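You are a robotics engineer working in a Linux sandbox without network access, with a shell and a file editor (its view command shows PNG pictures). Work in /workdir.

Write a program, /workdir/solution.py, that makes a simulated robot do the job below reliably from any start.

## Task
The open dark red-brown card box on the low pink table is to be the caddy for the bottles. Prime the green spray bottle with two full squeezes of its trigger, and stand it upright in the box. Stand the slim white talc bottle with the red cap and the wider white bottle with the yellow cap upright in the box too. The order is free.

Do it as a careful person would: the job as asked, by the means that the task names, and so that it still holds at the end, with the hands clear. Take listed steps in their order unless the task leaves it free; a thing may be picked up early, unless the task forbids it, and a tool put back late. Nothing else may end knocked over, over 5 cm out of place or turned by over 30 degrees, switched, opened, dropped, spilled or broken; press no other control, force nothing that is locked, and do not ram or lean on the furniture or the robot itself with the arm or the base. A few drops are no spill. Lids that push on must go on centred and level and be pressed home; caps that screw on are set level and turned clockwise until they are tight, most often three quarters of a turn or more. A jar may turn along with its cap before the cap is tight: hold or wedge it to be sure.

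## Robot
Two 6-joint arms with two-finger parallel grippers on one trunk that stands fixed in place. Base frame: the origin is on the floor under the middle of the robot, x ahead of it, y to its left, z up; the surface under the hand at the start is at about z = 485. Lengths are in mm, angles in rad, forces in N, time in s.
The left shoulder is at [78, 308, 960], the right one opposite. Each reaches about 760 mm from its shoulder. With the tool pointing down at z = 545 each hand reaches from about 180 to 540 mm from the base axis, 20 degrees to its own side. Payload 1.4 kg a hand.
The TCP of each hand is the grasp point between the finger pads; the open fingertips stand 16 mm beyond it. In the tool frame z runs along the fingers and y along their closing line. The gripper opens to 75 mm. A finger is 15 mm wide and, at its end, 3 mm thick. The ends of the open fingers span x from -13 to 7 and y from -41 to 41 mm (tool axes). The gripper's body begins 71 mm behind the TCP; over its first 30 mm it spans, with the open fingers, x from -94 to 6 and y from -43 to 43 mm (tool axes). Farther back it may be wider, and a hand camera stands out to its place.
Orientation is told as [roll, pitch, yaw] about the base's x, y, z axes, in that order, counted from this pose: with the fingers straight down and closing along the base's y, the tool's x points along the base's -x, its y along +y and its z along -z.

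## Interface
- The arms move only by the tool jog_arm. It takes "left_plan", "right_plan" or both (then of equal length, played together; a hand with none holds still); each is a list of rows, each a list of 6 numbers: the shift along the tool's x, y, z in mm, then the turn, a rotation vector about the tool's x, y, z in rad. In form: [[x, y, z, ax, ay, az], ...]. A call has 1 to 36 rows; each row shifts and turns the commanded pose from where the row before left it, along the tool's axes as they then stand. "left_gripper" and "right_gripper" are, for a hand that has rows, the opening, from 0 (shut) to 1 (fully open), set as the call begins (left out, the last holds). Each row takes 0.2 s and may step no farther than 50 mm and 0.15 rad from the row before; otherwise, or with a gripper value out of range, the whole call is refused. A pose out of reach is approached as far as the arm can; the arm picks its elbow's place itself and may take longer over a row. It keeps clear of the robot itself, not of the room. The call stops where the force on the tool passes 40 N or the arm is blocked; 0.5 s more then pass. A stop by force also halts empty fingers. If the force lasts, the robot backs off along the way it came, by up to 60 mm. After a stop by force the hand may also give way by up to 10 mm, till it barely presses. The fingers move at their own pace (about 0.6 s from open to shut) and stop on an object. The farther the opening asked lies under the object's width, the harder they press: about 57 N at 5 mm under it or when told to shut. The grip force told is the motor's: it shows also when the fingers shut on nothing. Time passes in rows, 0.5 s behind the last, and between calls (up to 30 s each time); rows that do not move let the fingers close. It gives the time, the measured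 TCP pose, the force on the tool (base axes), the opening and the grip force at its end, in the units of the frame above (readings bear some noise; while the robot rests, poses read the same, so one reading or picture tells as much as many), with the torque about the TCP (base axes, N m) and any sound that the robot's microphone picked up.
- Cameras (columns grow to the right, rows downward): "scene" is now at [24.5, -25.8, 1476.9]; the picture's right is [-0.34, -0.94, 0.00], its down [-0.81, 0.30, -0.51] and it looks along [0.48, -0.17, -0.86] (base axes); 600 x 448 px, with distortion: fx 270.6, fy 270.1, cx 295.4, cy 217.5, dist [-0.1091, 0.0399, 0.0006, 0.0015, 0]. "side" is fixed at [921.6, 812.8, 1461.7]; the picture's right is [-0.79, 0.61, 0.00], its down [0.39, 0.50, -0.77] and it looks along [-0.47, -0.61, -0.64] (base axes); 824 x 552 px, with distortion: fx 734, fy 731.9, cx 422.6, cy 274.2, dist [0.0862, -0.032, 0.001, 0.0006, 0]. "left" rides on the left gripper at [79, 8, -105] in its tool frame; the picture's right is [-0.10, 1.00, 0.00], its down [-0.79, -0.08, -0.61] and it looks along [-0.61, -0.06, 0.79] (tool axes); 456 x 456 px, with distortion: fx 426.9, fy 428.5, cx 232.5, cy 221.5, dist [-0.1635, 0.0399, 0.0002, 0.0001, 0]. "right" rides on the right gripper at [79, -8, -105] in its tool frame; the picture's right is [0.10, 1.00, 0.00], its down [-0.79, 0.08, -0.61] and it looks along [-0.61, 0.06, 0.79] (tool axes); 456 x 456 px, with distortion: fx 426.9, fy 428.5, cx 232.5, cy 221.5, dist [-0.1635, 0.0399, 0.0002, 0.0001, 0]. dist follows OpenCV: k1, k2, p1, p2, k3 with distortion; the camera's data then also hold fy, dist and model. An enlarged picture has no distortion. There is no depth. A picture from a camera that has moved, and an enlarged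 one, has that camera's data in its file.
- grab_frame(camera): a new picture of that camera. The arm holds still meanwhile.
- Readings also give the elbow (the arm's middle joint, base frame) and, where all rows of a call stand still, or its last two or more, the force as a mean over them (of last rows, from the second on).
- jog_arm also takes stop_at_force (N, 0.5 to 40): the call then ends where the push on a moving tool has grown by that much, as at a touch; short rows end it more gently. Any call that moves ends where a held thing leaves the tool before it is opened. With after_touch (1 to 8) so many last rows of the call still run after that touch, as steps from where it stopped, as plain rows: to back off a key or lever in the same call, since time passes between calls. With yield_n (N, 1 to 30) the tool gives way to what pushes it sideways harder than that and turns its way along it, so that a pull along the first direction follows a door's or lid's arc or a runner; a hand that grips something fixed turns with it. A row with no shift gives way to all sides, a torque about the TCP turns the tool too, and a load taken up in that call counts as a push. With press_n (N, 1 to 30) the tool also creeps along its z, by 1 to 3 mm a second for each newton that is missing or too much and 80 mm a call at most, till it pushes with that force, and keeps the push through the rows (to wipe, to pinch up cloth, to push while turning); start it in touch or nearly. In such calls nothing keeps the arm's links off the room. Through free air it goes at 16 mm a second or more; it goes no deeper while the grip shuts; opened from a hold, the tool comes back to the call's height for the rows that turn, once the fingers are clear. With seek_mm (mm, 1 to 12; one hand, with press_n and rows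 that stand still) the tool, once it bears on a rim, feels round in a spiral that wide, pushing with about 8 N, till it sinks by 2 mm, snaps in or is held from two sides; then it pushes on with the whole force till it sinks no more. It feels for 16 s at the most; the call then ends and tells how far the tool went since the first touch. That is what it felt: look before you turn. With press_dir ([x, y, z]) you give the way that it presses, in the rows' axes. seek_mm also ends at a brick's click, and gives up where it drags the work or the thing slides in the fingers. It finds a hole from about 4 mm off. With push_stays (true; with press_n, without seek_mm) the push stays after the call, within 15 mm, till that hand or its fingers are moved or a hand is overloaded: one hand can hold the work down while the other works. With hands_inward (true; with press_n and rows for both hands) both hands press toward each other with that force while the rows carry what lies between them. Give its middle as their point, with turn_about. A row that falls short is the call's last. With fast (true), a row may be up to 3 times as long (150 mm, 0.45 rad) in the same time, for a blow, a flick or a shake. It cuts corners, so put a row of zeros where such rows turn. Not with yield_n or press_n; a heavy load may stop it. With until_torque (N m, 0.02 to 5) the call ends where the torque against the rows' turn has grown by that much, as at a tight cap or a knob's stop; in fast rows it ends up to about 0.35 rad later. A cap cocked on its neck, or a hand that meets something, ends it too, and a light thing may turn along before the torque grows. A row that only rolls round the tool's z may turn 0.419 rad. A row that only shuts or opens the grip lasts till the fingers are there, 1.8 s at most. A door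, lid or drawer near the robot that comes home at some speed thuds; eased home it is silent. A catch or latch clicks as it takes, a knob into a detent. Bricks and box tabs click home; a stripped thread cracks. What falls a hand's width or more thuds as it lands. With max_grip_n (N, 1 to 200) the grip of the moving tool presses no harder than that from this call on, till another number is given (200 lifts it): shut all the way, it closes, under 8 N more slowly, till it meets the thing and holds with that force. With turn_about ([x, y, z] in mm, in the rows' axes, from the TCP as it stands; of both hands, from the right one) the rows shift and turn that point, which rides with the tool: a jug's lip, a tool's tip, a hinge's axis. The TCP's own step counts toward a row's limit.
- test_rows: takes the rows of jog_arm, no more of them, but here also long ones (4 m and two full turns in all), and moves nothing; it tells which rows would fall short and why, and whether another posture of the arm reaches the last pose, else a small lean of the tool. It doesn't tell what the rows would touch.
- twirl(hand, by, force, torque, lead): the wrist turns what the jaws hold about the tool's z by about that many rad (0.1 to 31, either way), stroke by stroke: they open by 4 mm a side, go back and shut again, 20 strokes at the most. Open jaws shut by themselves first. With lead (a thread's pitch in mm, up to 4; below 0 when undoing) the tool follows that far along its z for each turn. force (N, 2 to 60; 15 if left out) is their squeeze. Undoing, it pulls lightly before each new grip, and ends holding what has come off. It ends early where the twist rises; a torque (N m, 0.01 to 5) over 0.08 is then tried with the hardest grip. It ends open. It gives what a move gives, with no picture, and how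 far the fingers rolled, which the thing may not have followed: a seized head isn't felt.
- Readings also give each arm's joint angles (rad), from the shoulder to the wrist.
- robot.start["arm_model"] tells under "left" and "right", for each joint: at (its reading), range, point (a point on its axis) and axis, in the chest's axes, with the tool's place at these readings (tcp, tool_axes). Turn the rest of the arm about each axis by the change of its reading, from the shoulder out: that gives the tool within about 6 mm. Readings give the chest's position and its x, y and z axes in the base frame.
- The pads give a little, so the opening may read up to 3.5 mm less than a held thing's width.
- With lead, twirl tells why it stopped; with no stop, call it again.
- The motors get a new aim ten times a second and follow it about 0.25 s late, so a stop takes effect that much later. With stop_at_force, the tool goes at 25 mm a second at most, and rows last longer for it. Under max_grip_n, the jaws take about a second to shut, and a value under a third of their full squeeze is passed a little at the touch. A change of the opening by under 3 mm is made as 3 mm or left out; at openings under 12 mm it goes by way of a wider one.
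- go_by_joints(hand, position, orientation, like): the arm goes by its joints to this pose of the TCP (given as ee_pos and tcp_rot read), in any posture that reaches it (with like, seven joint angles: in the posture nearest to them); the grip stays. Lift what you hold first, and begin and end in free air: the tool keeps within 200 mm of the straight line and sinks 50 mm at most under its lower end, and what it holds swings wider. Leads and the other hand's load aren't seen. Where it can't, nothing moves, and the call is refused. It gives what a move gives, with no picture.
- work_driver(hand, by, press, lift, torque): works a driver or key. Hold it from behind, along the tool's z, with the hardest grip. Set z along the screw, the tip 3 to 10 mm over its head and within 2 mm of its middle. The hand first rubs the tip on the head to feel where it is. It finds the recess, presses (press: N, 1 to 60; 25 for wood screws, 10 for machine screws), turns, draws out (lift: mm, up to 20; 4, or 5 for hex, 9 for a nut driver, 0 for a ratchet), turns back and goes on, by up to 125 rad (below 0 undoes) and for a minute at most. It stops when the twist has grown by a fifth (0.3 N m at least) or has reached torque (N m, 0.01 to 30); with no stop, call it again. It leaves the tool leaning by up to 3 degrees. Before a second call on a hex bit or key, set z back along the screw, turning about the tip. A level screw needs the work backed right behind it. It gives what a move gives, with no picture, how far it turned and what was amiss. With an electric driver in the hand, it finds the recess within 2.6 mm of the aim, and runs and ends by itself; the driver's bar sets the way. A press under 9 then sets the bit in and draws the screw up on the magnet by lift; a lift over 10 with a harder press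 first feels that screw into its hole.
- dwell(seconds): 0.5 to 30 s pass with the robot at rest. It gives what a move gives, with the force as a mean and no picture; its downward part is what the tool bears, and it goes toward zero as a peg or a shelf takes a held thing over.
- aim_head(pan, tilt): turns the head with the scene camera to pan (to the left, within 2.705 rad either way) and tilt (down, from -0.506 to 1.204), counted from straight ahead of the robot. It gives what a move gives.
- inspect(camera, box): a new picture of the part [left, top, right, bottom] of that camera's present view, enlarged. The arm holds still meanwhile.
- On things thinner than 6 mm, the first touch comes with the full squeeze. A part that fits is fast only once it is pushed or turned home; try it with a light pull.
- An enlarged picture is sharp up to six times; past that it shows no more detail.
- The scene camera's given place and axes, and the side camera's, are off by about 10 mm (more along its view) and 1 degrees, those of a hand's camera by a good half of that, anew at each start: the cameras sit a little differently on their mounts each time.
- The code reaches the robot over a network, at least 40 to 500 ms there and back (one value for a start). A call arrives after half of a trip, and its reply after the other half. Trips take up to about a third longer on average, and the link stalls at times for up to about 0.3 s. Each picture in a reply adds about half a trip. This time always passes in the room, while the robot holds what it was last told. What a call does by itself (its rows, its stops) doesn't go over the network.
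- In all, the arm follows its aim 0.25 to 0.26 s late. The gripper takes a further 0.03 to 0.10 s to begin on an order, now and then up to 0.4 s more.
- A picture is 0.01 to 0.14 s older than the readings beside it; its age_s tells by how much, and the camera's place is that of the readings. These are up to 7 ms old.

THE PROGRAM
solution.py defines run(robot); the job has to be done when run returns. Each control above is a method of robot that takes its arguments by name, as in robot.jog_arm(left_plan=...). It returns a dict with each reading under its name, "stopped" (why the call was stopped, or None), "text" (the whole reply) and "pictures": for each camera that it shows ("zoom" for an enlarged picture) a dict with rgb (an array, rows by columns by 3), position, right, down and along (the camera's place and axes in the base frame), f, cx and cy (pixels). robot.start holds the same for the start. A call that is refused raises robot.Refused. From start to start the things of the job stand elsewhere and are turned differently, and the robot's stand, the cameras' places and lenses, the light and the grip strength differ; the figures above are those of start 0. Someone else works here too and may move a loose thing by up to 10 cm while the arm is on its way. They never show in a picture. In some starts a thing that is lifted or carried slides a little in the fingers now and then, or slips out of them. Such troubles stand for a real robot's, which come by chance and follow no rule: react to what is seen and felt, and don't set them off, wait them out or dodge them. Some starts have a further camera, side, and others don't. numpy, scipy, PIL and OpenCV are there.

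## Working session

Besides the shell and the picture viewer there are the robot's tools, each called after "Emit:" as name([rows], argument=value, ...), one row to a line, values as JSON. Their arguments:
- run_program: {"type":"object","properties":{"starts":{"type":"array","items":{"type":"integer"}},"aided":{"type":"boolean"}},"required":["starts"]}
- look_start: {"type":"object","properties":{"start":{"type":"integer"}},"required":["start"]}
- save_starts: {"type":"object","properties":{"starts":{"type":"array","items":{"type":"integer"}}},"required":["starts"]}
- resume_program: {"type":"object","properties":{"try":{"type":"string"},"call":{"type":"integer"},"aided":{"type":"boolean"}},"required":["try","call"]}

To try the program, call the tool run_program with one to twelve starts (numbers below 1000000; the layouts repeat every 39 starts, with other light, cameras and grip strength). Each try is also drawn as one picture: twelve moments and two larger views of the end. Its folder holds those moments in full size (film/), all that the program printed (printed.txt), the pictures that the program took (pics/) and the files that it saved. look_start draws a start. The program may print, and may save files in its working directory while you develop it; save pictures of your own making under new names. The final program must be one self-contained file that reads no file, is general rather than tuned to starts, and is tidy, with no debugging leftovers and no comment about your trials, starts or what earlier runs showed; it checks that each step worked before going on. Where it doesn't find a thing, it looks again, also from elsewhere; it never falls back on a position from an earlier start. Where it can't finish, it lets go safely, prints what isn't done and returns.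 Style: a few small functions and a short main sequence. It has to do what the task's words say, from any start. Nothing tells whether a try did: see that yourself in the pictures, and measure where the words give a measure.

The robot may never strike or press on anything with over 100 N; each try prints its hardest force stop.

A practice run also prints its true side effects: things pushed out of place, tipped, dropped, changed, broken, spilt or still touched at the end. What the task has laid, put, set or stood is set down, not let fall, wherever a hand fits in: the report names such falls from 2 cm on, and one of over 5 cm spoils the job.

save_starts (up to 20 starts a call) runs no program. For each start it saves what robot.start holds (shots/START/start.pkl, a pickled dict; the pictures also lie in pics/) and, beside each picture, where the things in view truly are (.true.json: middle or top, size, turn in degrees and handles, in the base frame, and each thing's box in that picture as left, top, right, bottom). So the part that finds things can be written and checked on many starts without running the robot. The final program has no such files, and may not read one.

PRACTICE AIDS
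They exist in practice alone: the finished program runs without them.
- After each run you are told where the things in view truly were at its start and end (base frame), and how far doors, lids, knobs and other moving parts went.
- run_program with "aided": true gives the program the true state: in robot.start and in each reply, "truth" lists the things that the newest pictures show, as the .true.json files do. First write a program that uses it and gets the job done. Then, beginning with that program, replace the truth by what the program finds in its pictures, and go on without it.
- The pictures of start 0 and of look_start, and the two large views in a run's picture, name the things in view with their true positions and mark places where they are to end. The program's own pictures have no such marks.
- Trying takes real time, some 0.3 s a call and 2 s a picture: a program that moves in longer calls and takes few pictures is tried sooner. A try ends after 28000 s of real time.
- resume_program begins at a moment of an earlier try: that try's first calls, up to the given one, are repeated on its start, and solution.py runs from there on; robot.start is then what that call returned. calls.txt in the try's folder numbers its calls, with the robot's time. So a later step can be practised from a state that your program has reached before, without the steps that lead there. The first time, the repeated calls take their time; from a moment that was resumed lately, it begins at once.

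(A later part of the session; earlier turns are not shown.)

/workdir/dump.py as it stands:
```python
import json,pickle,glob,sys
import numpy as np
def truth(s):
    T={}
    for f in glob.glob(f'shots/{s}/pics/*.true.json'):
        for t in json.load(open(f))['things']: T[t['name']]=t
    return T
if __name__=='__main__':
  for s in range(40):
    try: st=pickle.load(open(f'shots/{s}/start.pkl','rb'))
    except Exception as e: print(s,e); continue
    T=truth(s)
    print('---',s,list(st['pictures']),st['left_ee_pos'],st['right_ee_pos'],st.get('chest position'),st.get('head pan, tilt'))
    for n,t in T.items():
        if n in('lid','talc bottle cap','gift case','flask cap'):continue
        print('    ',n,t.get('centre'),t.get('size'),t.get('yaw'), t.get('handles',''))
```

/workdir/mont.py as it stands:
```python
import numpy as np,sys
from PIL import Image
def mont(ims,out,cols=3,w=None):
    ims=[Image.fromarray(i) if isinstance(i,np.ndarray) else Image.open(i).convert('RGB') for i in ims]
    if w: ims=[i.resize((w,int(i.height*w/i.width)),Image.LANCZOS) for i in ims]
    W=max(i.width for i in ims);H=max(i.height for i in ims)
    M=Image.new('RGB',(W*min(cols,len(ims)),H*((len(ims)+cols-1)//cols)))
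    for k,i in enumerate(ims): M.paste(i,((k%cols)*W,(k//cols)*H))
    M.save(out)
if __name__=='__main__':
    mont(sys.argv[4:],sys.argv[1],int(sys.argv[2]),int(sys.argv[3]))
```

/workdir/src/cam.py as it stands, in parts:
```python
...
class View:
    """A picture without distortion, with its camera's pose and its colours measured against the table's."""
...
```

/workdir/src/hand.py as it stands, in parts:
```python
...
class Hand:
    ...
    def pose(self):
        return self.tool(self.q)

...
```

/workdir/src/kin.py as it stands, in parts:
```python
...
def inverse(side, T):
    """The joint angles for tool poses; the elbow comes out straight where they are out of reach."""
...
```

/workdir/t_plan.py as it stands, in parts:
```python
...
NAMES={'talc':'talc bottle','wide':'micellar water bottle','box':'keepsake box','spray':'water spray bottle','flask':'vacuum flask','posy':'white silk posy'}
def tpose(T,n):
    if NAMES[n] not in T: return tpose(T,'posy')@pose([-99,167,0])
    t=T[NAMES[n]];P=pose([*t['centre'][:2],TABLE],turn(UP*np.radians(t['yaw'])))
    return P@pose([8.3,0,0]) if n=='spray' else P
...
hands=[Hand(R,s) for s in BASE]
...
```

```bash
cd /workdir; ls runs; cat runs/010_start6/printed.txt; grep -v "^ *[0-9]* *[0-9]*  sight" runs/010_start6/log.txt | cut -c1-250; cat vv.py; cat t_plan.py
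```

```text
003_start1
004_start1
005_start1
006_start1
006_start14
007_start0
007_start17
007_start20
007_start25
007_start4
007_start5
007_start7
007_start8
008_start0
009_start0
010_start38
010_start6
r t-55 h108 z169 0 0 [63.2, 56.9, 52.6, 52.6] 20.0 [-2. -2.  0. -1.] [-4. -4.  0. -2.] [-4. -4.  0. -2.] 18
r t-55 h102 z168 0 0.14 [63.2, 56.3, 52.6, 52.0] 20.0 [-5. -8.  1.  0.] [-5. -5.  1. -1.] [-6. -5.  0.  0.] 26
r t-55 h98 z163 -6 0 [61.9, 57.1, 49.0, 0.0] -0.0 [0. 0. 0. 0.] [0. 0. 0. 0.] [0. 0. 0. 0.] 34
Traceback (most recent call last):
  File "solution.py", line 982, in run
    j.close_in(h,'spray',g);a=tr();at=h.pose
    ~~~~~~~~~~^^^^^^^^^^^^^
  File "solution.py", line 917, in <lambda>
    f=getattr(cls,name);setattr(cls,name,lambda *a,**k:g(f,*a,**k))
                                                       ~^^^^^^^^^^
  File "solution.py", line 947, in _
    _log('CLOSE IN',name,_desc(h,j.things[name]@g.pose));f(j,h,name,g)
                                                         ~^^^^^^^^^^^^
  File "solution.py", line 803, in close_in
    self.look_at(hand, name)
    ~~~~~~~~~~~~^^^^^^^^^^^^
  File "solution.py", line 759, in look_at
    self.things[name] = hand.sight(name, self.things[name])
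                        ~~~~~~~~~~^^^^^^^^^^^^^^^^^^^^^^^^^
  File "solution.py", line 917, in <lambda>
    f=getattr(cls,name);setattr(cls,name,lambda *a,**k:g(f,*a,**k))
                                                       ~^^^^^^^^^^
  File "solution.py", line 929, in _
    try: R=f(h,name,T,*a,**k);return R
           ~^^^^^^^^^^^^^^^^^
  File "solution.py", line 521, in sight
    raise Trouble(f"the {self.side} hand doesn't see the {TITLES[name]} where it was")
<run_path>.Trouble: the right hand doesn't see the spray bottle where it was
   9    13 note 1 |box [ 633. -205.] err [24.1 11.6] yaw -1 |posy [ 316. -357.] err [13.3 11.7] |wide [359. -70.] err [21.5 13.6] |talc [ 283. -159.] err [17.  11.7] |spray [483. -20.] err [22.7 12.9] yaw 6  []
  26    50 note 4 MISSING ['flask']
  28    52 note 5 MISSING ['flask']
  31    57 note 6 MISSING ['flask']
  33    60 note 7 MISSING ['flask']
  36    67 note 8 MISSING ['flask']
  40    75 note 9 MISSING ['flask']
  44    84 note 10 |flask [581. 356.] err [466.6 677.5]  []
  46    88 note 11 |spray [483. -20.] err [22.9 12.8] yaw 8  []
  46    88 CLOSE IN spray r t-55 h116 z169
  61   113  at [ 0.6 -1.   1. ]
  78   141 note 19 |spray [480. -24.] err [21.6 12.6] yaw 3  []
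  78   141 CLOSE IN spray r t-55 h105 z169
  97   170  at [0.  0.9 1.2]
 114   198 note 27 |spray [476. -29.] err [22.1 13.2] yaw 4  []
 114   198 CLOSE IN spray r t-55 h102 z163
 129   222  at [ 0.5 -1.3  0.2]
 147   254 note 35 |spray [ 545. -110.] err [ 4.5 39.5] yaw 83  []
 147   254 CLOSE IN spray r t78 h13 z163
import sys,glob
from mont import mont
d=glob.glob('runs/%s*'%sys.argv[1])[0] if '_' not in sys.argv[1] else 'runs/'+sys.argv[1]
idx=eval(sys.argv[2]);w=int(sys.argv[3]) if len(sys.argv)>3 else 300
mont(['%s/v%02d.jpg'%(d,i) for i in idx if glob.glob('%s/v%02d.jpg'%(d,i))],'pics/z.png',max(1,1800//w),w)
import sys,time
exec(''.join(open(f'src/{n}.py').read() for n in('kin','cam','vis','hand','plan')))
import pickle
from dump import truth
np.set_printoptions(suppress=True,linewidth=200,precision=1)
NAMES={'talc':'talc bottle','wide':'micellar water bottle','box':'keepsake box','spray':'water spray bottle','flask':'vacuum flask','posy':'white silk posy'}
def tpose(T,n):
    if NAMES[n] not in T: return tpose(T,'posy')@pose([-99,167,0])
    t=T[NAMES[n]];P=pose([*t['centre'][:2],TABLE],turn(UP*np.radians(t['yaw'])))
    return P@pose([8.3,0,0]) if n=='spray' else P
class R: start=pickle.load(open('shots/0/start.pkl','rb'))
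hands=[Hand(R,s) for s in BASE]
def desc(h,T):
    return '%s t%.0f h%.0f z%.0f'%(h.side[0],np.degrees(np.arctan2(-T[2,0],-T[2,2])),np.degrees((np.arctan2(-T[0,1],T[1,1])-np.arctan2(*(T[:3,3]-BASE[h.side])[1::-1])+np.pi)%(2*np.pi)-np.pi),T[2,3]-TABLE)
def simulate(things,o):
    spots=[tuple(t[:2,3]) for t in things.values()]
    todo=['wide','talc','spray'];primed=False;t0=time.time()
    for it in range(8):
        if not todo: break
        P=Layout(hands,things,spots)
        c,st=P.plan(todo,not primed)
        if st is None: o+=' FAIL';break
        sk=st.grasp.opening==50
        o+=' |%.0f %s %s %s%s'%(c,st.action,st.name[0],desc(st.hand,things[st.name]@st.grasp.pose),' NECK' if sk else '')
        if st.action=='prime': primed=True
        elif st.action=='shift': things[st.name]=st.place
        else: things[st.name]=things['box']@st.place;todo.remove(st.name)
    print(o,'%.0fs'%(time.time()-t0),flush=True)
if __name__=='__main__':
  for s in eval(sys.argv[1]):
    T=truth(s);simulate({n:tpose(T,n) for n in NAMES},'%2d'%s)
```

```bash
cd /workdir; python vv.py 010_start6 "[1,4,5,6,7,8,9,10,30,31,32,33,34,35]" 360; grep -h "note\|sight" runs/010_start38/log.txt | cut -c1-220 | head -30
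```

```text
   8    10 note 1 |box [ 617. -193.] err [ 6.5 -8.6] yaw -1 |posy [ 360. -296.] err [ 2.1 -7.2] |wide [374. -41.] err [ 5.6 -6.1] |talc [ 384. -131.] err [ 5.7 -7.5] |spray [541.  83.] err [ 8.3 -5.5] yaw -0  []
  14    22  sight 2 l box q 0.81 m 1.6 [-5.6 -8.2  6.2] [-0.2 -1.7 -3.8] mount [-0.3 -6.6  3.9] E [ 0.3  0.   0.1  1.2  0.1 -2.1] [ 7.8 -1.9  0.4] err [ 6.  -8.6] yaw -2
  21    37  sight 3 r box q 0.86 m 3.7 [5.4 7.  0.5] [-2.5 -1.9  3.3] mount [ 1.6 -0.2  7.2] E [-0.5 -0.3 -0.1  1.8  2.6  1.9] [  4.8 -11.2   2.2] err [ 5.6 -7.4] yaw -1
  26    47 note 4 |flask [ 144. -266.] err [-26.  -25.3]  []
  28    51 note 5 |spray [542.  83.] err [ 8.6 -5.6] yaw -0  []
  31    57  sight 6 r spray q 0.93 m 6.3 [-11.3   0.8   7.1] [-0.4  0.9  1.6] mount [ 1.7 -0.5  5.9] E [-1.  -0.1  0.4  1.2  1.9  2.1] [ 8.2 -5.2  1. ] err [ 4.8 -5.5] yaw 0
  35    62  sight 7 r spray q 0.63 m 0.7 [ 4.6  0.8 -0.7] [-0.5  0.9  0.1] mount [ 1.7 -0.5  5.9] E [-1.  -0.   0.5  0.9  2.1  1.7] [ 6.6 -6.2  1.3] err [ 6.7 -5.4] yaw 1
  39    68  sight 8 r spray q 0.47 m 1.3 [-1.9  4.   1.1] [ 0.2 -1.2  1.7] mount [ 1.7 -0.5  5.9] E [-1.  -0.   0.6  1.   2.   2.1] [ 7.2 -6.7  1.6] err [ 5.5 -3.2] yaw 2
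  59    99 note 13 |spray [531.  84.] err [ 7.7 -4.4] yaw 0  []
  62   106  sight 14 r spray q 0.92 m 2.1 [-5.  -3.   1.1] [-1.4  0.9  0.7] mount [ 1.7 -0.6  5.8] E [-1.1  0.1  0.6  0.3  2.1  2.2] [ 7.4 -6.   0.4] err [ 6.  -5.3] yaw 1
  65   110  sight 15 r spray q 0.64 m 0.5 [ 2.   0.2 -0.8] [-0.6  0.5 -0.9] mount [ 1.7 -0.5  5.8] E [-1.1  0.1  0.7  0.1  2.3  2.1] [ 7.2 -6.5  0.3] err [ 7. -5.] yaw 0
  70   116  sight 16 r spray q 0.44 m 0.4 [-1.4  1.7 -0.6] [ 0.5 -0.2  0.9] mount [ 1.7 -0.6  5.8] E [-1.1  0.1  0.7  0.2  2.1  2.1] [ 7.3 -6.5  0.9] err [ 6.3 -3.9] yaw 1
  87   144 note 21 |spray [525.  84.] err [ 7.3 -5. ] yaw -0  []
  91   151  sight 22 r spray q 0.92 m 1.2 [-0.9 -0.8  1.4] [-1.   0.5  1.8] mount [ 1.7 -0.6  5.9] E [-1.2  0.1  0.8 -0.3  2.2  2.3] [ 6.8 -6.2 -0.5] err [ 7.3 -5.2] yaw 1
  94   155  sight 23 r spray q 0.59 m 0.2 [ 0.3 -1.4 -1.1] [-0.1  0.6 -0.4] mount [ 1.7 -0.5  5.8] E [-1.2  0.1  0.8 -0.4  2.3  2.1] [ 6.9 -5.9 -0.4] err [ 7.6 -6. ] yaw 1
 100   162  sight 24 r spray q 0.46 m 0.9 [-1.8  3.  -0.3] [ 0.9 -0.   1. ] mount [ 1.7 -0.5  5.8] E [-1.3  0.   0.9 -0.3  2.1  2. ] [ 7.  -6.   0.5] err [ 6.9 -4.1] yaw 2
 119   193 note 29 |spray [521.  84.] err [ 7.4 -4.8] yaw -0  []
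 122   200  sight 30 r spray q 0.92 m 0.9 [ 0.9 -1.2  0.8] [-1.   0.1  1.6] mount [ 1.7 -0.5  5.8] E [-1.3  0.   0.9 -0.5  2.3  2.2] [ 6.3 -5.7 -0.8] err [ 8.1 -5.1] yaw 1
 126   205  sight 31 r spray q 0.64 m 0.3 [-1.  -1.1  0.2] [-0.5  0.2 -0.6] mount [ 1.7 -0.5  5.8] E [-1.3  0.   0.9 -0.6  2.4  2.2] [ 6.5 -5.7 -1.4] err [ 7.5 -5.8] yaw 0
 132   212  sight 32 r spray q 0.41 m 1.8 [-1.6  1.2  0.5] [ 0.5 -0.1  3.9] mount [ 1.7 -0.5  5.7] E [-1.5  0.   0.9 -0.5  2.   2.2] [ 5.6 -4.7 -1.1] err [ 6.8 -5.7] yaw 4
 151   247 note 37 |spray [509.  84.] err [ 6.  -5.4] yaw -0  []
 154   253  sight 38 r spray q 0.60 m 0.8 [6.4 1.4 1.5] [ 0.4 -0.6 -0.5] mount [ 1.8 -0.6  5.7] E [-1.5  0.   1.1 -0.1  2.3  2. ] [ 5.5 -4.4 -1. ] err [ 8.2 -5.3] yaw -0
 159   262  sight 39 r spray q 0.58 m 0.6 [-1.3 -1.9 -2.4] [-0.6  0.3  0.2] mount [ 1.8 -0.6  5.7] E [-1.5 -0.1  1.1 -0.2  2.4  1.9] [ 5.8 -3.8 -0.5] err [ 7.6 -6.5] yaw -0
 163   267  sight 40 r spray q 0.35 m 0.5 [-1.6  0.8 -0.7] [0.2 0.1 2. ] mount [ 1.8 -0.5  5.7] E [-1.6 -0.1  1.1 -0.3  2.3  1.9] [ 5.4 -3.4 -0.2] err [ 6.9 -6.2] yaw 2
```

View /workdir/pics/z.png

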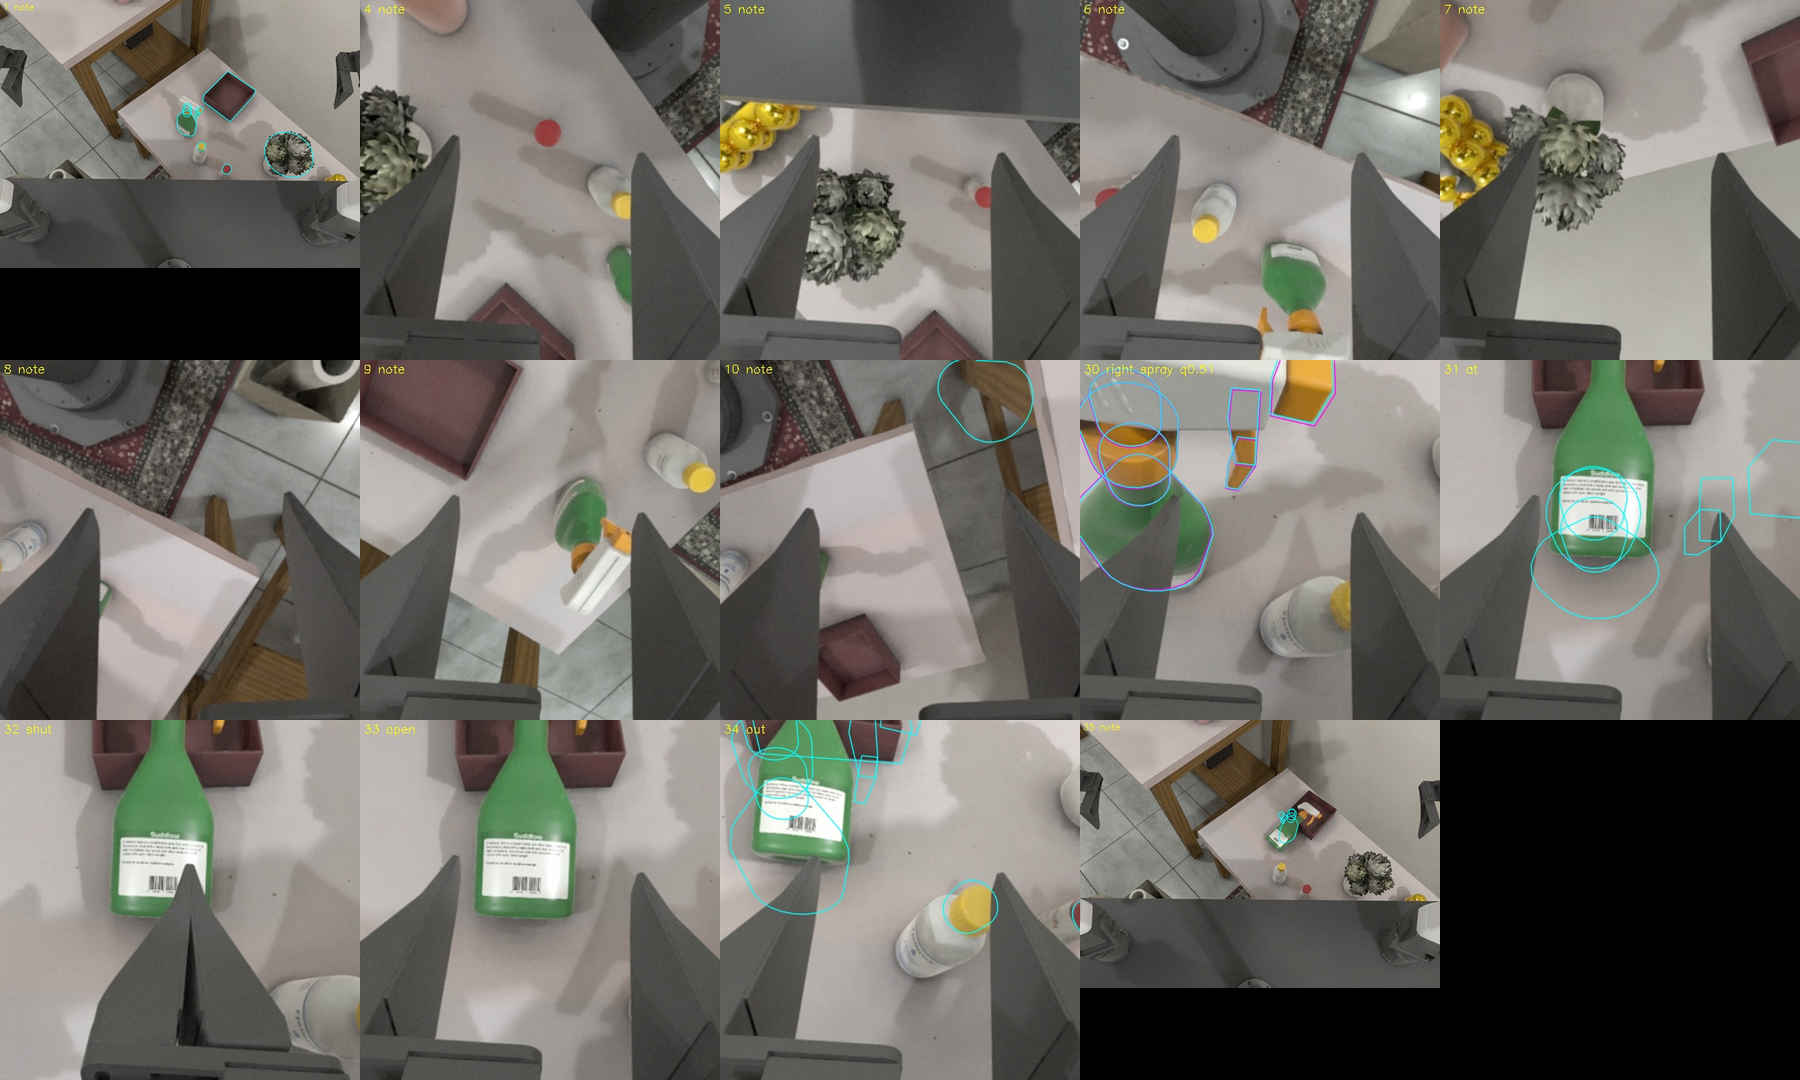

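```bash
cd /workdir; python vv.py 010_start6 "[12,13,14,15,16,20,21,22,23,24,28,29,30,31]" 360; grep  "sight\| at \|TEXT" runs/010_start6/log.txt | cut -c1-220; sed -n 115,131p runs/010_start6/calls.txt | cut -c1-250
```

```text
  14    24  sight 2 l box q 0.99 m 6.9 [-15.7 -34.9  20.3] [-5.5 -1.4  3. ] mount [-3.7 -1.7  6. ] E [0.5 0.3 0.4 3.8 1.  2.5] [23.7 -2.   0.6] err [20.4 10.8] yaw 1
  21    40  sight 3 r box q 0.83 m 1.7 [-14.1  -5.1  -6. ] [-2.2  0.1  1.7] mount [ 1.6 -1.6  0.5] E [-0.2 -0.4 -0.4  0.2  1.7  1.4] [ 9.7 -2.9  1.6] err [19.2 11.6] yaw 2
  49    94  sight 12 r spray q 0.64 m 4.4 [-11.2  -1.1   1.4] [ 1.7  0.9 -3.5] mount [ 1.5 -1.8  0.2] E [-0.3 -0.2 -0.2 -0.2  0.8  0.6] [13.1  2.6  1.9] err [18.6 12.7] yaw 5
  55   105  sight 13 r spray q 0.61 m 5.9 [-3.6 -1.   2.6] [-1.8  2.5 -2.7] mount [ 1.5 -1.8  0.2] E [-0.  -0.2 -0.2 -0.8  0.6  1.9] [14.7  0.9  0.2] err [15.4 12.6] yaw 2
  59   110  sight 14 r spray q 0.55 m 3.7 [1.2 0.7 2.6] [-0.3  2.2 -1.1] mount [ 1.5 -1.8  0.2] E [ 0.2  0.  -0.1 -1.2  0.3  2.5] [14.5  0.1 -1.3] err [15.5 13.1] yaw 1
  61   113  at [ 0.6 -1.   1. ]
  81   147  sight 20 r spray q 0.57 m 1.5 [-3.3 -0.3  1. ] [ 1.2 -0.7  0.1] mount [ 1.5 -1.8  0.2] E [ 0.1  0.2 -0.  -1.2  0.1  2.6] [15.9  1.5 -0.9] err [19.1 11.7] yaw 3
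  87   159  sight 21 r spray q 0.60 m 2.1 [-4.3  1.1  0.1] [-0.1  1.6 -1.6] mount [ 1.6 -1.8  0.2] E [ 0.3  0.2  0.  -1.4 -0.2  3. ] [17.4  0.8 -1.4] err [16.3 13. ] yaw 1
  93   166  sight 22 r spray q 0.55 m 1.6 [1.  0.6 2.4] [ 0.2  1.2 -0.9] mount [ 1.6 -1.8  0.1] E [ 0.3  0.3  0.1 -1.6 -0.4  3.2] [17.4  0.4 -2.4] err [16.7 13.3] yaw 1
  97   170  at [0.  0.9 1.2]
 117   203  sight 28 r spray q 0.57 m 2.4 [-0.  -2.9  0.7] [ 0.9 -1.3 -2.4] mount [ 1.6 -1.8  0.2] E [ 0.5  0.5  0.2 -1.4 -0.3  3.2] [18.9  1.2 -1.7] err [20.6 11.2] yaw 2
 120   212  sight 29 r spray q 0.46 m 1.5 [-3.5  3.2 -2.6] [ 0.   0.9 -1.5] mount [ 1.6 -1.8  0.2] E [ 0.6  0.4  0.2 -1.3 -0.6  3.7] [20.5  0.1 -0.8] err [18.3 13.8] yaw 0
 126   218  sight 30 r spray q 0.51 m 0.3 [ 0.6 -0.6 -0.8] [-0.   0.7 -0. ] mount [ 1.6 -1.8  0.1] E [ 0.6  0.5  0.2 -1.4 -0.8  3.8] [20.2  0.1 -0.8] err [18.9 13.5] yaw 0
 129   222  at [ 0.5 -1.3  0.2]
 149   258  sight 36 r spray q 0.08 m 6.0 [11.7 -9.9  6.3] [-0.1 -0.9  0.2] mount [ 1.7 -1.8  0.1] E [ 0.6  0.5  0.2 -1.4 -0.8  3.8] [20.2  0.1 -0.8] err [ 4.5 39.5] yaw 83
115 202.6 s jog_arm
116 203.4 s jog_arm
117 203.5 s grab_frame
118 209.6 s jog_arm
119 211.6 s jog_arm
120 211.8 s grab_frame
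121 214.0 s jog_arm
122 215.7 s jog_arm
123 216.5 s jog_arm
124 217.3 s jog_arm
125 218.2 s jog_arm
126 218.3 s grab_frame
127 220.8 s jog_arm
128 221.7 s jog_arm
129 222.5 s jog_arm
130 222.6 s grab_frame
131 224.6 s jog_arm
```

View /workdir/pics/z.png

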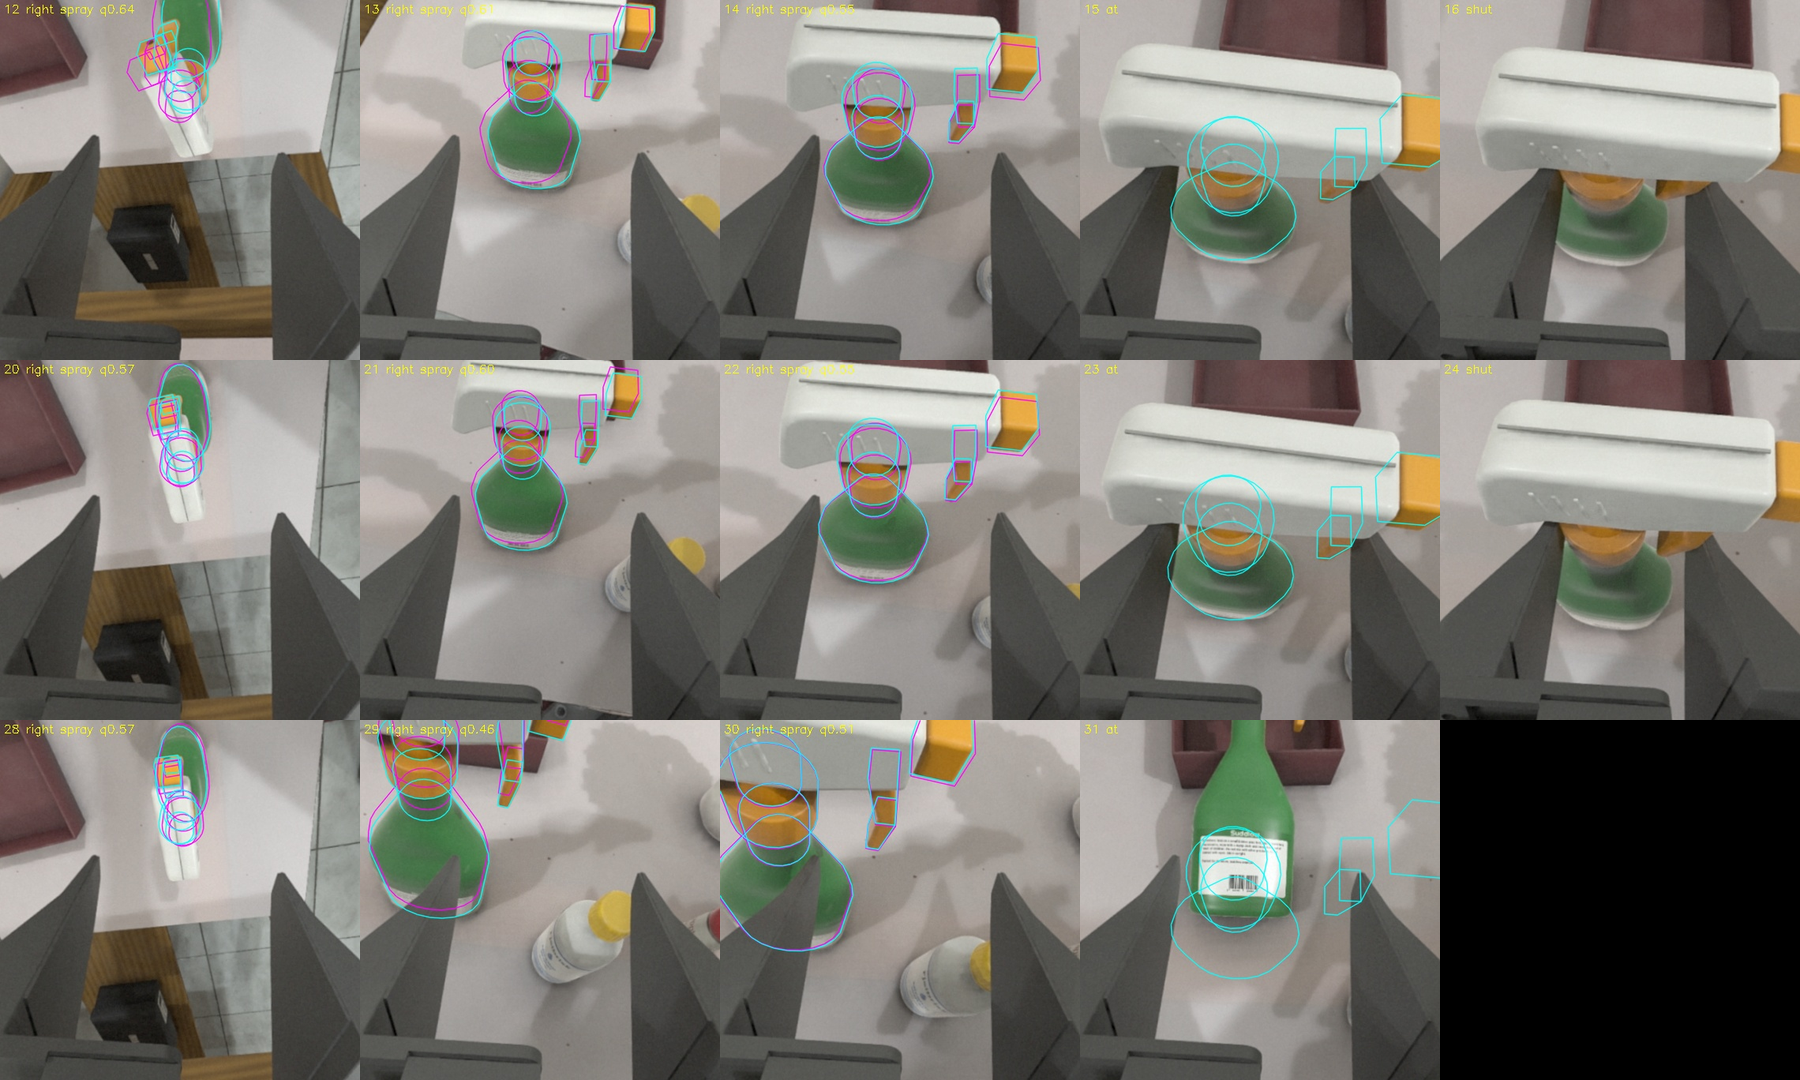

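```bash
cd /workdir; export OMP_NUM_THREADS=1; cat > t_x.py <<'E'
exec(open('t_plan.py').read().split("if __name__")[0])
np.set_printoptions(precision=2)
for k in (29,30):
    pic,vp,name,T0,S,gap,load=pickle.load(open('runs/010_start6/s%d.pkl'%k,'rb'))
    v=View(pic);print(inverse('right',v.pose@inv(hands[1].camera)))
import collections
c=collections.Counter()
for s in range(39):
    T=truth(s)
    for n in T: c[n]+=1
print(c)
np.set_printoptions(precision=0)
for s in range(39):
    T=truth(s);P=tpose(T,'posy')
    o='%2d posy %s'%(s,P[:2,3])
    for n in T:
        if n in('vacuum flask',) or n not in NAMES.values() and 'centre' in T[n] and 480<T[n]['centre'][2]<700 and 'trigger' not in n and 'cap' not in n:
            d=min(norm(np.array(T[n]['centre'][:2])-tpose(T,b)[:2,3]) for b in('talc','wide','spray'))
            o+=' | %s %s d%.0f'%(n[:10],np.array(T[n]['centre'][:2]),d)
    print(o)
E
python t_x.py; python -c "
from dump import truth
T=truth(6)
for n in T: print(n,{k:v for k,v in T[n].items() if k!='name'})"
```

```text
[ 1.11  1.8   0.53  1.49 -0.87 -1.04]
[ 1.02  1.83  0.5   1.42 -0.89 -1.13]
Counter({'water spray bottle trigger': 39, 'water spray bottle': 39, 'gift case': 39, 'talc bottle': 39, 'micellar water bottle': 39, 'white silk posy': 39, 'lid': 39, 'small vase': 39, 'talc bottle cap': 39, 'keepsake box': 39, 'vacuum flask': 36, 'flask cap': 33, 'bubble tissue box': 32})
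 0 posy [ 281. -320.] | lid [ 339. -115.] d0 | small vase [ 285. -323.] d215 | vacuum fla [  93. -272.] d272 | bubble tis [ 126. -493.] d434
 1 posy [ 525. -231.] | lid [ 369. -155.] d0 | vacuum fla [ 358. -330.] d175 | small vase [ 530. -230.] d178
 2 posy [ 292. -308.] | lid [393.  24.] d0 | small vase [ 296. -312.] d217 | vacuum fla [ 104. -261.] d228
 3 posy [ 298. -303.] | lid [412. -18.] d0 | small vase [ 302. -306.] d194 | vacuum fla [ 110. -255.] d215 | bubble tis [ 143. -476.] d384
 4 posy [425.  13.] | vacuum fla [258. -86.] d80 | lid [264. 189.] d0 | small vase [430.  14.] d207 | bubble tis [ 438. -218.] d296
 5 posy [ 396. -255.] | lid [363.  51.] d0 | vacuum fla [ 208. -208.] d283 | small vase [ 400. -259.] d236 | bubble tis [ 242. -429.] d444
 6 posy [ 303. -369.] | lid [337. -84.] d0 | small vase [ 307. -372.] d205 | bubble tis [ 148. -542.] d389
 7 posy [ 411. -271.] | lid [388. -49.] d0 | vacuum fla [ 223. -223.] d240 | small vase [ 416. -274.] d227 | bubble tis [ 257. -444.] d416
 8 posy [ 406. -195.] | vacuum fla [ 218. -147.] d92 | small vase [ 410. -198.] d128 | bubble tis [ 252. -368.] d252 | lid [535.  33.] d0
 9 posy [ 340. -260.] | lid [365. -31.] d0 | small vase [ 344. -264.] d197 | vacuum fla [ 152. -213.] d150 | bubble tis [ 186. -433.] d344
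10 posy [ 475. -196.] | vacuum fla [ 287. -149.] d194 | lid [433. 110.] d0 | small vase [ 479. -200.] d159 | bubble tis [ 321. -369.] d350
11 posy [ 525. -203.] | lid [288. -27.] d0 | vacuum fla [ 358. -302.] d97 | small vase [ 530. -202.] d205 | bubble tis [ 538. -434.] d308
12 posy [ 469. -258.] | vacuum fla [ 281. -210.] d281 | lid [495.  71.] d0 | small vase [ 473. -261.] d216 | bubble tis [ 315. -431.] d430
13 posy [ 314. -244.] | lid [306.  74.] d0 | small vase [ 318. -248.] d250 | vacuum fla [ 126. -197.] d246
14 posy [ 317. -283.] | lid [397.  -4.] d0 | small vase [ 322. -286.] d152 | vacuum fla [ 129. -235.] d268 | bubble tis [ 163. -456.] d380
15 posy [ 525. -247.] | lid [322. -92.] d0 | vacuum fla [ 358. -346.] d189 | small vase [ 530. -246.] d167 | bubble tis [ 538. -478.] d353
16 posy [ 314. -287.] | lid [445.  -6.] d0 | small vase [ 318. -290.] d129 | bubble tis [ 160. -460.] d292
17 posy [ 419. -279.] | lid [400.  18.] d0 | small vase [ 424. -282.] d233 | vacuum fla [ 231. -231.] d276 | bubble tis [ 265. -452.] d439
18 posy [ 475. -214.] | lid [ 254. -100.] d0 | vacuum fla [ 308. -313.] d220 | small vase [ 480. -213.] d222 | bubble tis [ 488. -445.] d417
19 posy [ 451. -311.] | vacuum fla [ 263. -263.] d158 | lid [ 453. -102.] d0 | small vase [ 455. -314.] d137 | bubble tis [ 297. -484.] d314
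20 posy [ 425. -116.] | lid [255.  72.] d0 | vacuum fla [ 258. -216.] d125 | small vase [ 430. -116.] d137 | bubble tis [ 438. -348.] d290
21 posy [ 347. -253.] | lid [402. -69.] d0 | small vase [ 351. -257.] d195 | vacuum fla [ 159. -206.] d199 | bubble tis [ 193. -426.] d376
22 posy [ 484. -188.] | lid [506.  70.] d0 | vacuum fla [ 296. -140.] d206 | small vase [ 488. -191.] d204 | bubble tis [ 329. -361.] d384
23 posy [ 263. -337.] | lid [309. -12.] d0 | small vase [ 267. -341.] d219
24 posy [ 361. -240.] | lid [425. -63.] d0 | small vase [ 365. -243.] d190 | vacuum fla [ 172. -192.] d284 | bubble tis [ 206. -413.] d413
25 posy [ 417. -183.] | lid [395.  49.] d0 | vacuum fla [ 229. -136.] d113 | small vase [ 421. -187.] d237 | bubble tis [ 263. -356.] d335
26 posy [ 413. -188.] | lid [409.  54.] d0 | vacuum fla [ 225. -140.] d159 | small vase [ 417. -191.] d186 | bubble tis [ 259. -361.] d345
27 posy [ 525. -225.] | lid [410. 105.] d0 | vacuum fla [ 358. -324.] d230 | small vase [ 530. -224.] d263
28 posy [ 418. -253.] | lid [366.  34.] d0 | vacuum fla [ 230. -206.] d149 | small vase [ 422. -257.] d235
29 posy [ 411. -189.] | lid [389.  83.] d0 | small vase [ 416. -192.] d201 | vacuum fla [ 223. -141.] d99 | bubble tis [ 257. -362.] d308
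30 posy [ 363. -237.] | lid [394. -28.] d0 | small vase [ 368. -240.] d214 | vacuum fla [ 175. -190.] d246 | bubble tis [ 209. -410.] d424
31 posy [ 392. -251.] | small vase [ 396. -255.] d193 | vacuum fla [ 204. -204.] d81 | bubble tis [ 237. -424.] d290 | lid [341.  41.] d0
32 posy [ 414. -258.] | lid [477.  68.] d0 | vacuum fla [ 226. -210.] d194 | small vase [ 418. -261.] d260 | bubble tis [ 259. -431.] d403
33 posy [ 290. -311.] | small vase [ 294. -314.] d146 | lid [ 305. -104.] d0 | vacuum fla [ 102. -263.] d160 | bubble tis [ 136. -484.] d322
34 posy [ 405. -266.] | lid [376.  58.] d0 | small vase [ 409. -269.] d187 | vacuum fla [ 217. -219.] d138 | bubble tis [ 251. -439.] d330
35 posy [ 312. -359.] | lid [ 412. -120.] d0 | small vase [ 316. -363.] d189 | vacuum fla [ 124. -312.] d223
36 posy [ 475. -225.] | lid [430.  -2.] d0 | vacuum fla [ 308. -325.] d180 | small vase [ 480. -225.] d229 | bubble tis [ 488. -457.] d383
37 posy [ 431. -170.] | lid [401. 105.] d0 | vacuum fla [ 243. -122.] d172 | small vase [ 435. -173.] d223 | bubble tis [ 276. -343.] d372
38 posy [ 358. -289.] | lid [368. -35.] d0 | small vase [ 363. -292.] d169 | vacuum fla [ 170. -241.] d239 | bubble tis [ 204. -462.] d380
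water spray bottle trigger {'centre': [437.0, -64.0, 665.0], 'handles': [[433.0, -69.0, 660.0]], 'moves': 'turns', 'axis': [0.78, -0.63, 0.0], 'pivot': [440.0, -61.0, 688.0], 'now': -0.0, 'shut_open': [0.0, 20.0], 'box': [-13, 207, 22, 261]}
water spray bottle {'centre': [456.0, -40.0, 597.0], 'size': [99.0, 52.0, 225.0], 'yaw': 51.0, 'tilt': 0, 'foot_top_z': [485.0, 710.0], 'box': [-11, 99, 173, 334]}
gift case {'top': [609.0, -217.0, 489.0], 'size': [144.0, 159.0], 'yaw': -131.0}
talc bottle {'centre': [266.0, -171.0, 538.0], 'size': [30.0, 30.0, 106.0], 'yaw': -113.0, 'tilt': 0, 'foot_top_z': [485.0, 591.0]}
micellar water bottle {'centre': [337.0, -84.0, 551.0], 'size': [48.0, 48.0, 133.0], 'yaw': 163.0, 'tilt': 0, 'foot_top_z': [485.0, 618.0], 'box': [-7, -18, 54, 57]}
white silk posy {'centre': [303.0, -369.0, 597.0], 'size': [161.0, 163.0, 214.0], 'yaw': 45.0, 'tilt': 0, 'foot_top_z': [490.0, 705.0]}
lid {'centre': [337.0, -84.0, 612.0], 'size': [28.0, 28.0, 18.0], 'yaw': 163.0, 'tilt': 0, 'foot_top_z': [603.0, 621.0]}
small vase {'centre': [307.0, -372.0, 533.0], 'size': [88.0, 86.0, 96.0], 'yaw': 45.0, 'tilt': 0, 'foot_top_z': [485.0, 581.0]}
talc bottle cap {'centre': [266.0, -171.0, 585.0], 'size': [30.0, 30.0, 20.0], 'yaw': -113.0, 'tilt': 0, 'foot_top_z': [575.0, 595.0]}
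keepsake box {'centre': [609.0, -217.0, 510.0], 'size': [150.0, 165.0, 50.0], 'yaw': -131.0, 'tilt': 0, 'foot_top_z': [485.0, 535.0], 'box': [-13, 209, 53, 266]}
bubble tissue box {'centre': [148.0, -542.0, 533.0], 'size': [139.0, 201.0, 96.0], 'yaw': 42.0, 'tilt': 0, 'foot_top_z': [485.0, 581.0]}
```

```bash
cd /workdir; export OMP_NUM_THREADS=1; cat t_map.py; (python t_plan.py "range(0,39,2)" > /tmp/a.txt & python t_plan.py "range(1,39,2)" > /tmp/b.txt; wait); sort -n /tmp/a.txt /tmp/b.txt; python t_map.py 12 29 31 34 4 8
```

```text
exec(open('t_plan.py').read().split("if __name__")[0])
from mont import mont
def topdown(P,extra=(),title='',dots=()):
    im=np.full((450,450,3),255,np.uint8);k=.45
    px=lambda p:(int(225-p[1]*k),int(420-p[0]*k))
    X,Y=np.meshgrid((420-np.arange(450))/k,(225-np.arange(450))/k,indexing='ij')
    for n,T in sorted({**P.things,'trunk':np.eye(4)}.items()):
        for z in (500,560,660,860):
            d=distance_to(n,T,np.c_[X.ravel(),Y.ravel(),np.full(X.size,z)]).reshape(X.shape)
            im[d<0]={'talc':(255,0,0),'wide':(220,200,0),'spray':(0,160,0) if z<600 else (0,90,0),'box':(200,150,150),'flask':(255,150,100),'posy':(150,180,150),'trunk':(200,200,200)}[n]
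    for b in BASE.values(): cv2.circle(im,px(b),4,(0,0,0),-1)
    for d in dots: cv2.circle(im,px(d),1,(0,0,0),-1)
    for T in extra:
        for p,r in zip(apply(T,BODY_BALLS[:,:3]),BODY_BALLS[:,3]): cv2.circle(im,px(p),int(r*k),(0,0,255),1)
    cv2.putText(im,title,(5,20),0,.6,(0,0,0),1)
    return im
if __name__=='__main__':
  ims=[]
  for s in map(int,sys.argv[1:]):
    T=truth(s);th={n:tpose(T,n) for n in NAMES};sp=[tuple(t[:2,3]) for t in th.values()]
    del th['talc'],th['wide']
    P=Layout(hands,th,sp);n='spray'
    print(s,'take',P.grasp_costs(n,th[n][None],GRASPS[n],False).min((0,2,3)),'pinch',P.grasp_costs(n,th[n][None],PINCHES,False).min((0,2,3)))
    st,c=P.stations(n);print(len(st))
    ims.append(topdown(P,title=str(s),dots=st[:,:2,3]))
  mont(ims,'pics/z.png',4)
 0 |16 stow w r t-0 h-34 z79 |11 stow t r t15 h12 z85 |6 prime s r t78 h38 z158 |3 stow s r t15 h-52 z209 3s
 1 |25 stow w l t40 h-57 z76 |18 stow t r t40 h41 z83 |12 shift s l t-0 h53 z210 |6 prime s r t-55 h111 z169 |4 stow s r t50 h21 z206 4s
 2 |23 stow w r t30 h27 z76 |18 stow t l t50 h-38 z82 |11 shift s l t-15 h-42 z211 |5 prime s r t-55 h112 z169 |2 stow s r t30 h23 z208 4s
 3 |21 stow w r t15 h-38 z78 |15 stow t r t15 h-22 z85 |9 shift s l t15 h43 z209 |5 prime s r t78 h41 z158 |4 stow s r t40 h-51 z207 4s
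 4 |20 stow w l t-0 h-46 z79 |14 stow t l t40 h-34 z83 |7 prime s l t-55 h-124 z169 |5 stow s l t-15 h-37 z211 3s
 5 |24 stow w r t30 h-27 z76 |18 stow t r t30 h-42 z84 |11 shift s r t50 h-12 z206 |5 prime s r t78 h-41 z158 |4 stow s r t50 h49 z206 4s
 6 |22 stow w r t30 h-35 z76 |16 stow t r t30 h-86 z84 |5 prime s r t-55 h108 z169 |2 stow s r t40 h18 z207 2s
 7 |25 stow w r t30 h-20 z76 |19 stow t r t40 h-15 z83 |14 prime s l t78 h50 z158 |12 stow s l t78 h48 z146 NECK 2s
 8 |34 stow w r t50 h-29 z75 |27 stow t l t60 h-21 z82 |16 prime s r t78 h-3 z158 |15 stow s r t78 h-2 z146 NECK 2s
 9 |24 stow w r t-0 h-55 z79 |18 stow t l t40 h-26 z83 |12 shift s r t15 h13 z209 |7 prime s r t-55 h-104 z169 |3 stow s r t15 h-15 z209 4s
10 |25 stow w l t40 h9 z76 |19 stow t l t40 h20 z83 |13 prime s l t78 h30 z158 |11 stow s l t78 h28 z146 NECK 2s
11 |25 stow w l t40 h-28 z76 |19 stow t l t60 h-16 z82 |12 shift s r t30 h42 z208 |6 prime s r t-55 h112 z169 |3 stow s r t50 h23 z206 4s
12 |134 stow t r t50 h-26 z82 |126 stow w r t40 h-0 z76 FAIL 31s
13 |26 stow w r t30 h-9 z76 |19 stow t l t50 h-70 z82 |10 shift s l t30 h45 z208 |5 prime s r t78 h51 z158 |3 stow s r t50 h-41 z206 4s
14 |23 stow w r t40 h-15 z76 |17 stow t r t40 h-67 z83 |11 shift s r t30 h-5 z208 |6 prime s r t-55 h112 z169 |3 stow s r t30 h23 z208 4s
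15 |24 stow w l t30 h-5 z76 |18 stow t r t30 h-49 z84 |13 shift s r t15 h-18 z209 |7 prime s l t78 h-42 z158 |5 stow s l t40 h50 z207 4s
16 |23 stow w r t30 h71 z76 |17 stow t l t60 h-23 z82 |9 shift s l t-0 h27 z210 |4 prime s r t-55 h-100 z169 |2 stow s r t15 h-10 z209 4s
17 |36 stow w r t40 h-55 z76 |30 stow t r t60 h-69 z96 |13 prime s r t78 h-13 z158 |11 stow s r t78 h-11 z146 NECK 5s
18 |27 stow w l t40 h-56 z76 |19 stow t r t40 h22 z83 |14 shift s l t-15 h-43 z211 |8 prime s r t-55 h111 z169 |5 stow s r t50 h20 z206 4s
19 |32 stow w r t30 h-7 z76 |25 stow t r t40 h-77 z98 |11 shift s r t15 h71 z209 |6 prime s r t78 h-61 z158 |4 stow s r t40 h29 z207 3s
20 |34 stow w l t15 h-40 z78 |29 stow t l t60 h-27 z82 |18 shift s l t-55 h-77 z157 NECK |5 prime s l t-55 h-104 z169 |3 stow s l t30 h-14 z208 13s
21 |24 stow w r t15 h-16 z78 |18 stow t r t30 h-81 z84 |11 shift s l t-0 h-33 z210 |5 prime s r t-55 h113 z169 |2 stow s r t30 h23 z208 4s
22 |43 stow t r t50 h-46 z82 |37 stow w r t60 h-25 z123 |22 shift s l t40 h45 z207 |15 prime s r t-55 h115 z169 |10 stow s r t40 h27 z207 19s
23 |20 stow w r t15 h-10 z78 |15 stow t r t15 h-6 z85 |9 shift s l t-0 h-20 z210 |4 prime s r t78 h45 z158 |3 stow s r t15 h-45 z209 4s
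24 |22 stow w r t30 h-42 z76 |16 stow t r t30 h15 z84 |11 shift s l t15 h-12 z209 |5 prime s l t78 h-48 z158 |4 stow s r t40 h-32 z207 4s
25 |25 stow w l t50 h-17 z75 |19 stow t l t60 h-42 z82 |11 shift s l t15 h45 z209 |6 prime s l t78 h-52 z158 |4 stow s r t50 h-37 z206 4s
26 |25 stow w l t50 h-28 z75 |18 stow t l t50 h-27 z82 |11 shift s l t30 h75 z208 |6 prime s l t78 h-54 z158 |4 stow s l t60 h35 z206 3s
27 |24 stow w r t50 h34 z75 |18 stow t l t40 h-34 z83 |11 shift s r t40 h50 z207 |5 prime s l t78 h-48 z158 |4 stow s l t40 h44 z207 4s
28 |27 stow w l t40 h-15 z76 |22 stow t l t60 h-36 z82 |14 prime s l t78 h61 z158 |12 stow s l t78 h62 z146 NECK 2s
29 |131 stow w l t30 h-1 z76 |125 stow t l t40 h-47 z83 FAIL 35s
30 |24 stow w r t30 h-25 z76 |18 stow t r t15 h19 z85 |12 shift s l t15 h-14 z209 |5 prime s r t-55 h113 z169 |2 stow s r t30 h22 z208 4s
31 |137 stow w r t30 h-9 z76 |131 shift t l t40 h-55 z83 |126 stow t r t40 h-8 z83 FAIL 30s
32 |34 stow w r t30 h18 z76 |28 shift t l t15 h-18 z85 |24 stow t r t60 h-9 z82 |17 shift s l t78 h22 z146 NECK |6 prime s l t78 h36 z158 |5 stow s r t40 h61 z207 10s
33 |24 stow w r t-0 h-4 z79 |18 stow t r t-0 h19 z86 |10 shift s r t15 h69 z209 |5 prime s r t-55 h-100 z169 |2 stow s r t15 h-11 z209 4s
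34 |132 stow t r t30 h-80 z84 |126 stow w r t30 h0 z76 FAIL 37s
35 |22 stow w r t15 h-45 z78 |16 stow t r t30 h-76 z84 |11 shift s l t40 h37 z207 |5 prime s l t78 h-43 z158 |3 stow s r t40 h-24 z207 4s
36 |28 stow w l t30 h-15 z76 |23 stow t l t60 h-71 z82 |15 shift s l t-0 h-30 z210 |9 prime s r t-55 h111 z169 |4 stow s r t50 h22 z206 4s
37 |47 stow w r t40 h-35 z125 |35 stow t l t60 h-63 z82 |18 shift s l t15 h3 z209 |11 prime s l t-55 h107 z169 |9 stow s r t40 h-70 z207 20s
38 |16 stow w r t30 h-61 z76 |10 stow t r t30 h-31 z84 |5 prime s r t78 h41 z158 |3 stow s r t50 h-49 z206 2sTraceback (most recent call last):
  File "/workdir/t_map.py", line 23, in <module>
    print(s,'take',P.grasp_costs(n,th[n][None],GRASPS[n],False).min((0,2,3)),'pinch',P.grasp_costs(n,th[n][None],PINCHES,False).min((0,2,3)))
                   ~~~~~~~~~~~~~^^^^^^^^^^^^^^^^^^^^^^^^^^^^^^^
TypeError: Layout.grasp_costs() takes 4 positional arguments but 5 were given
```

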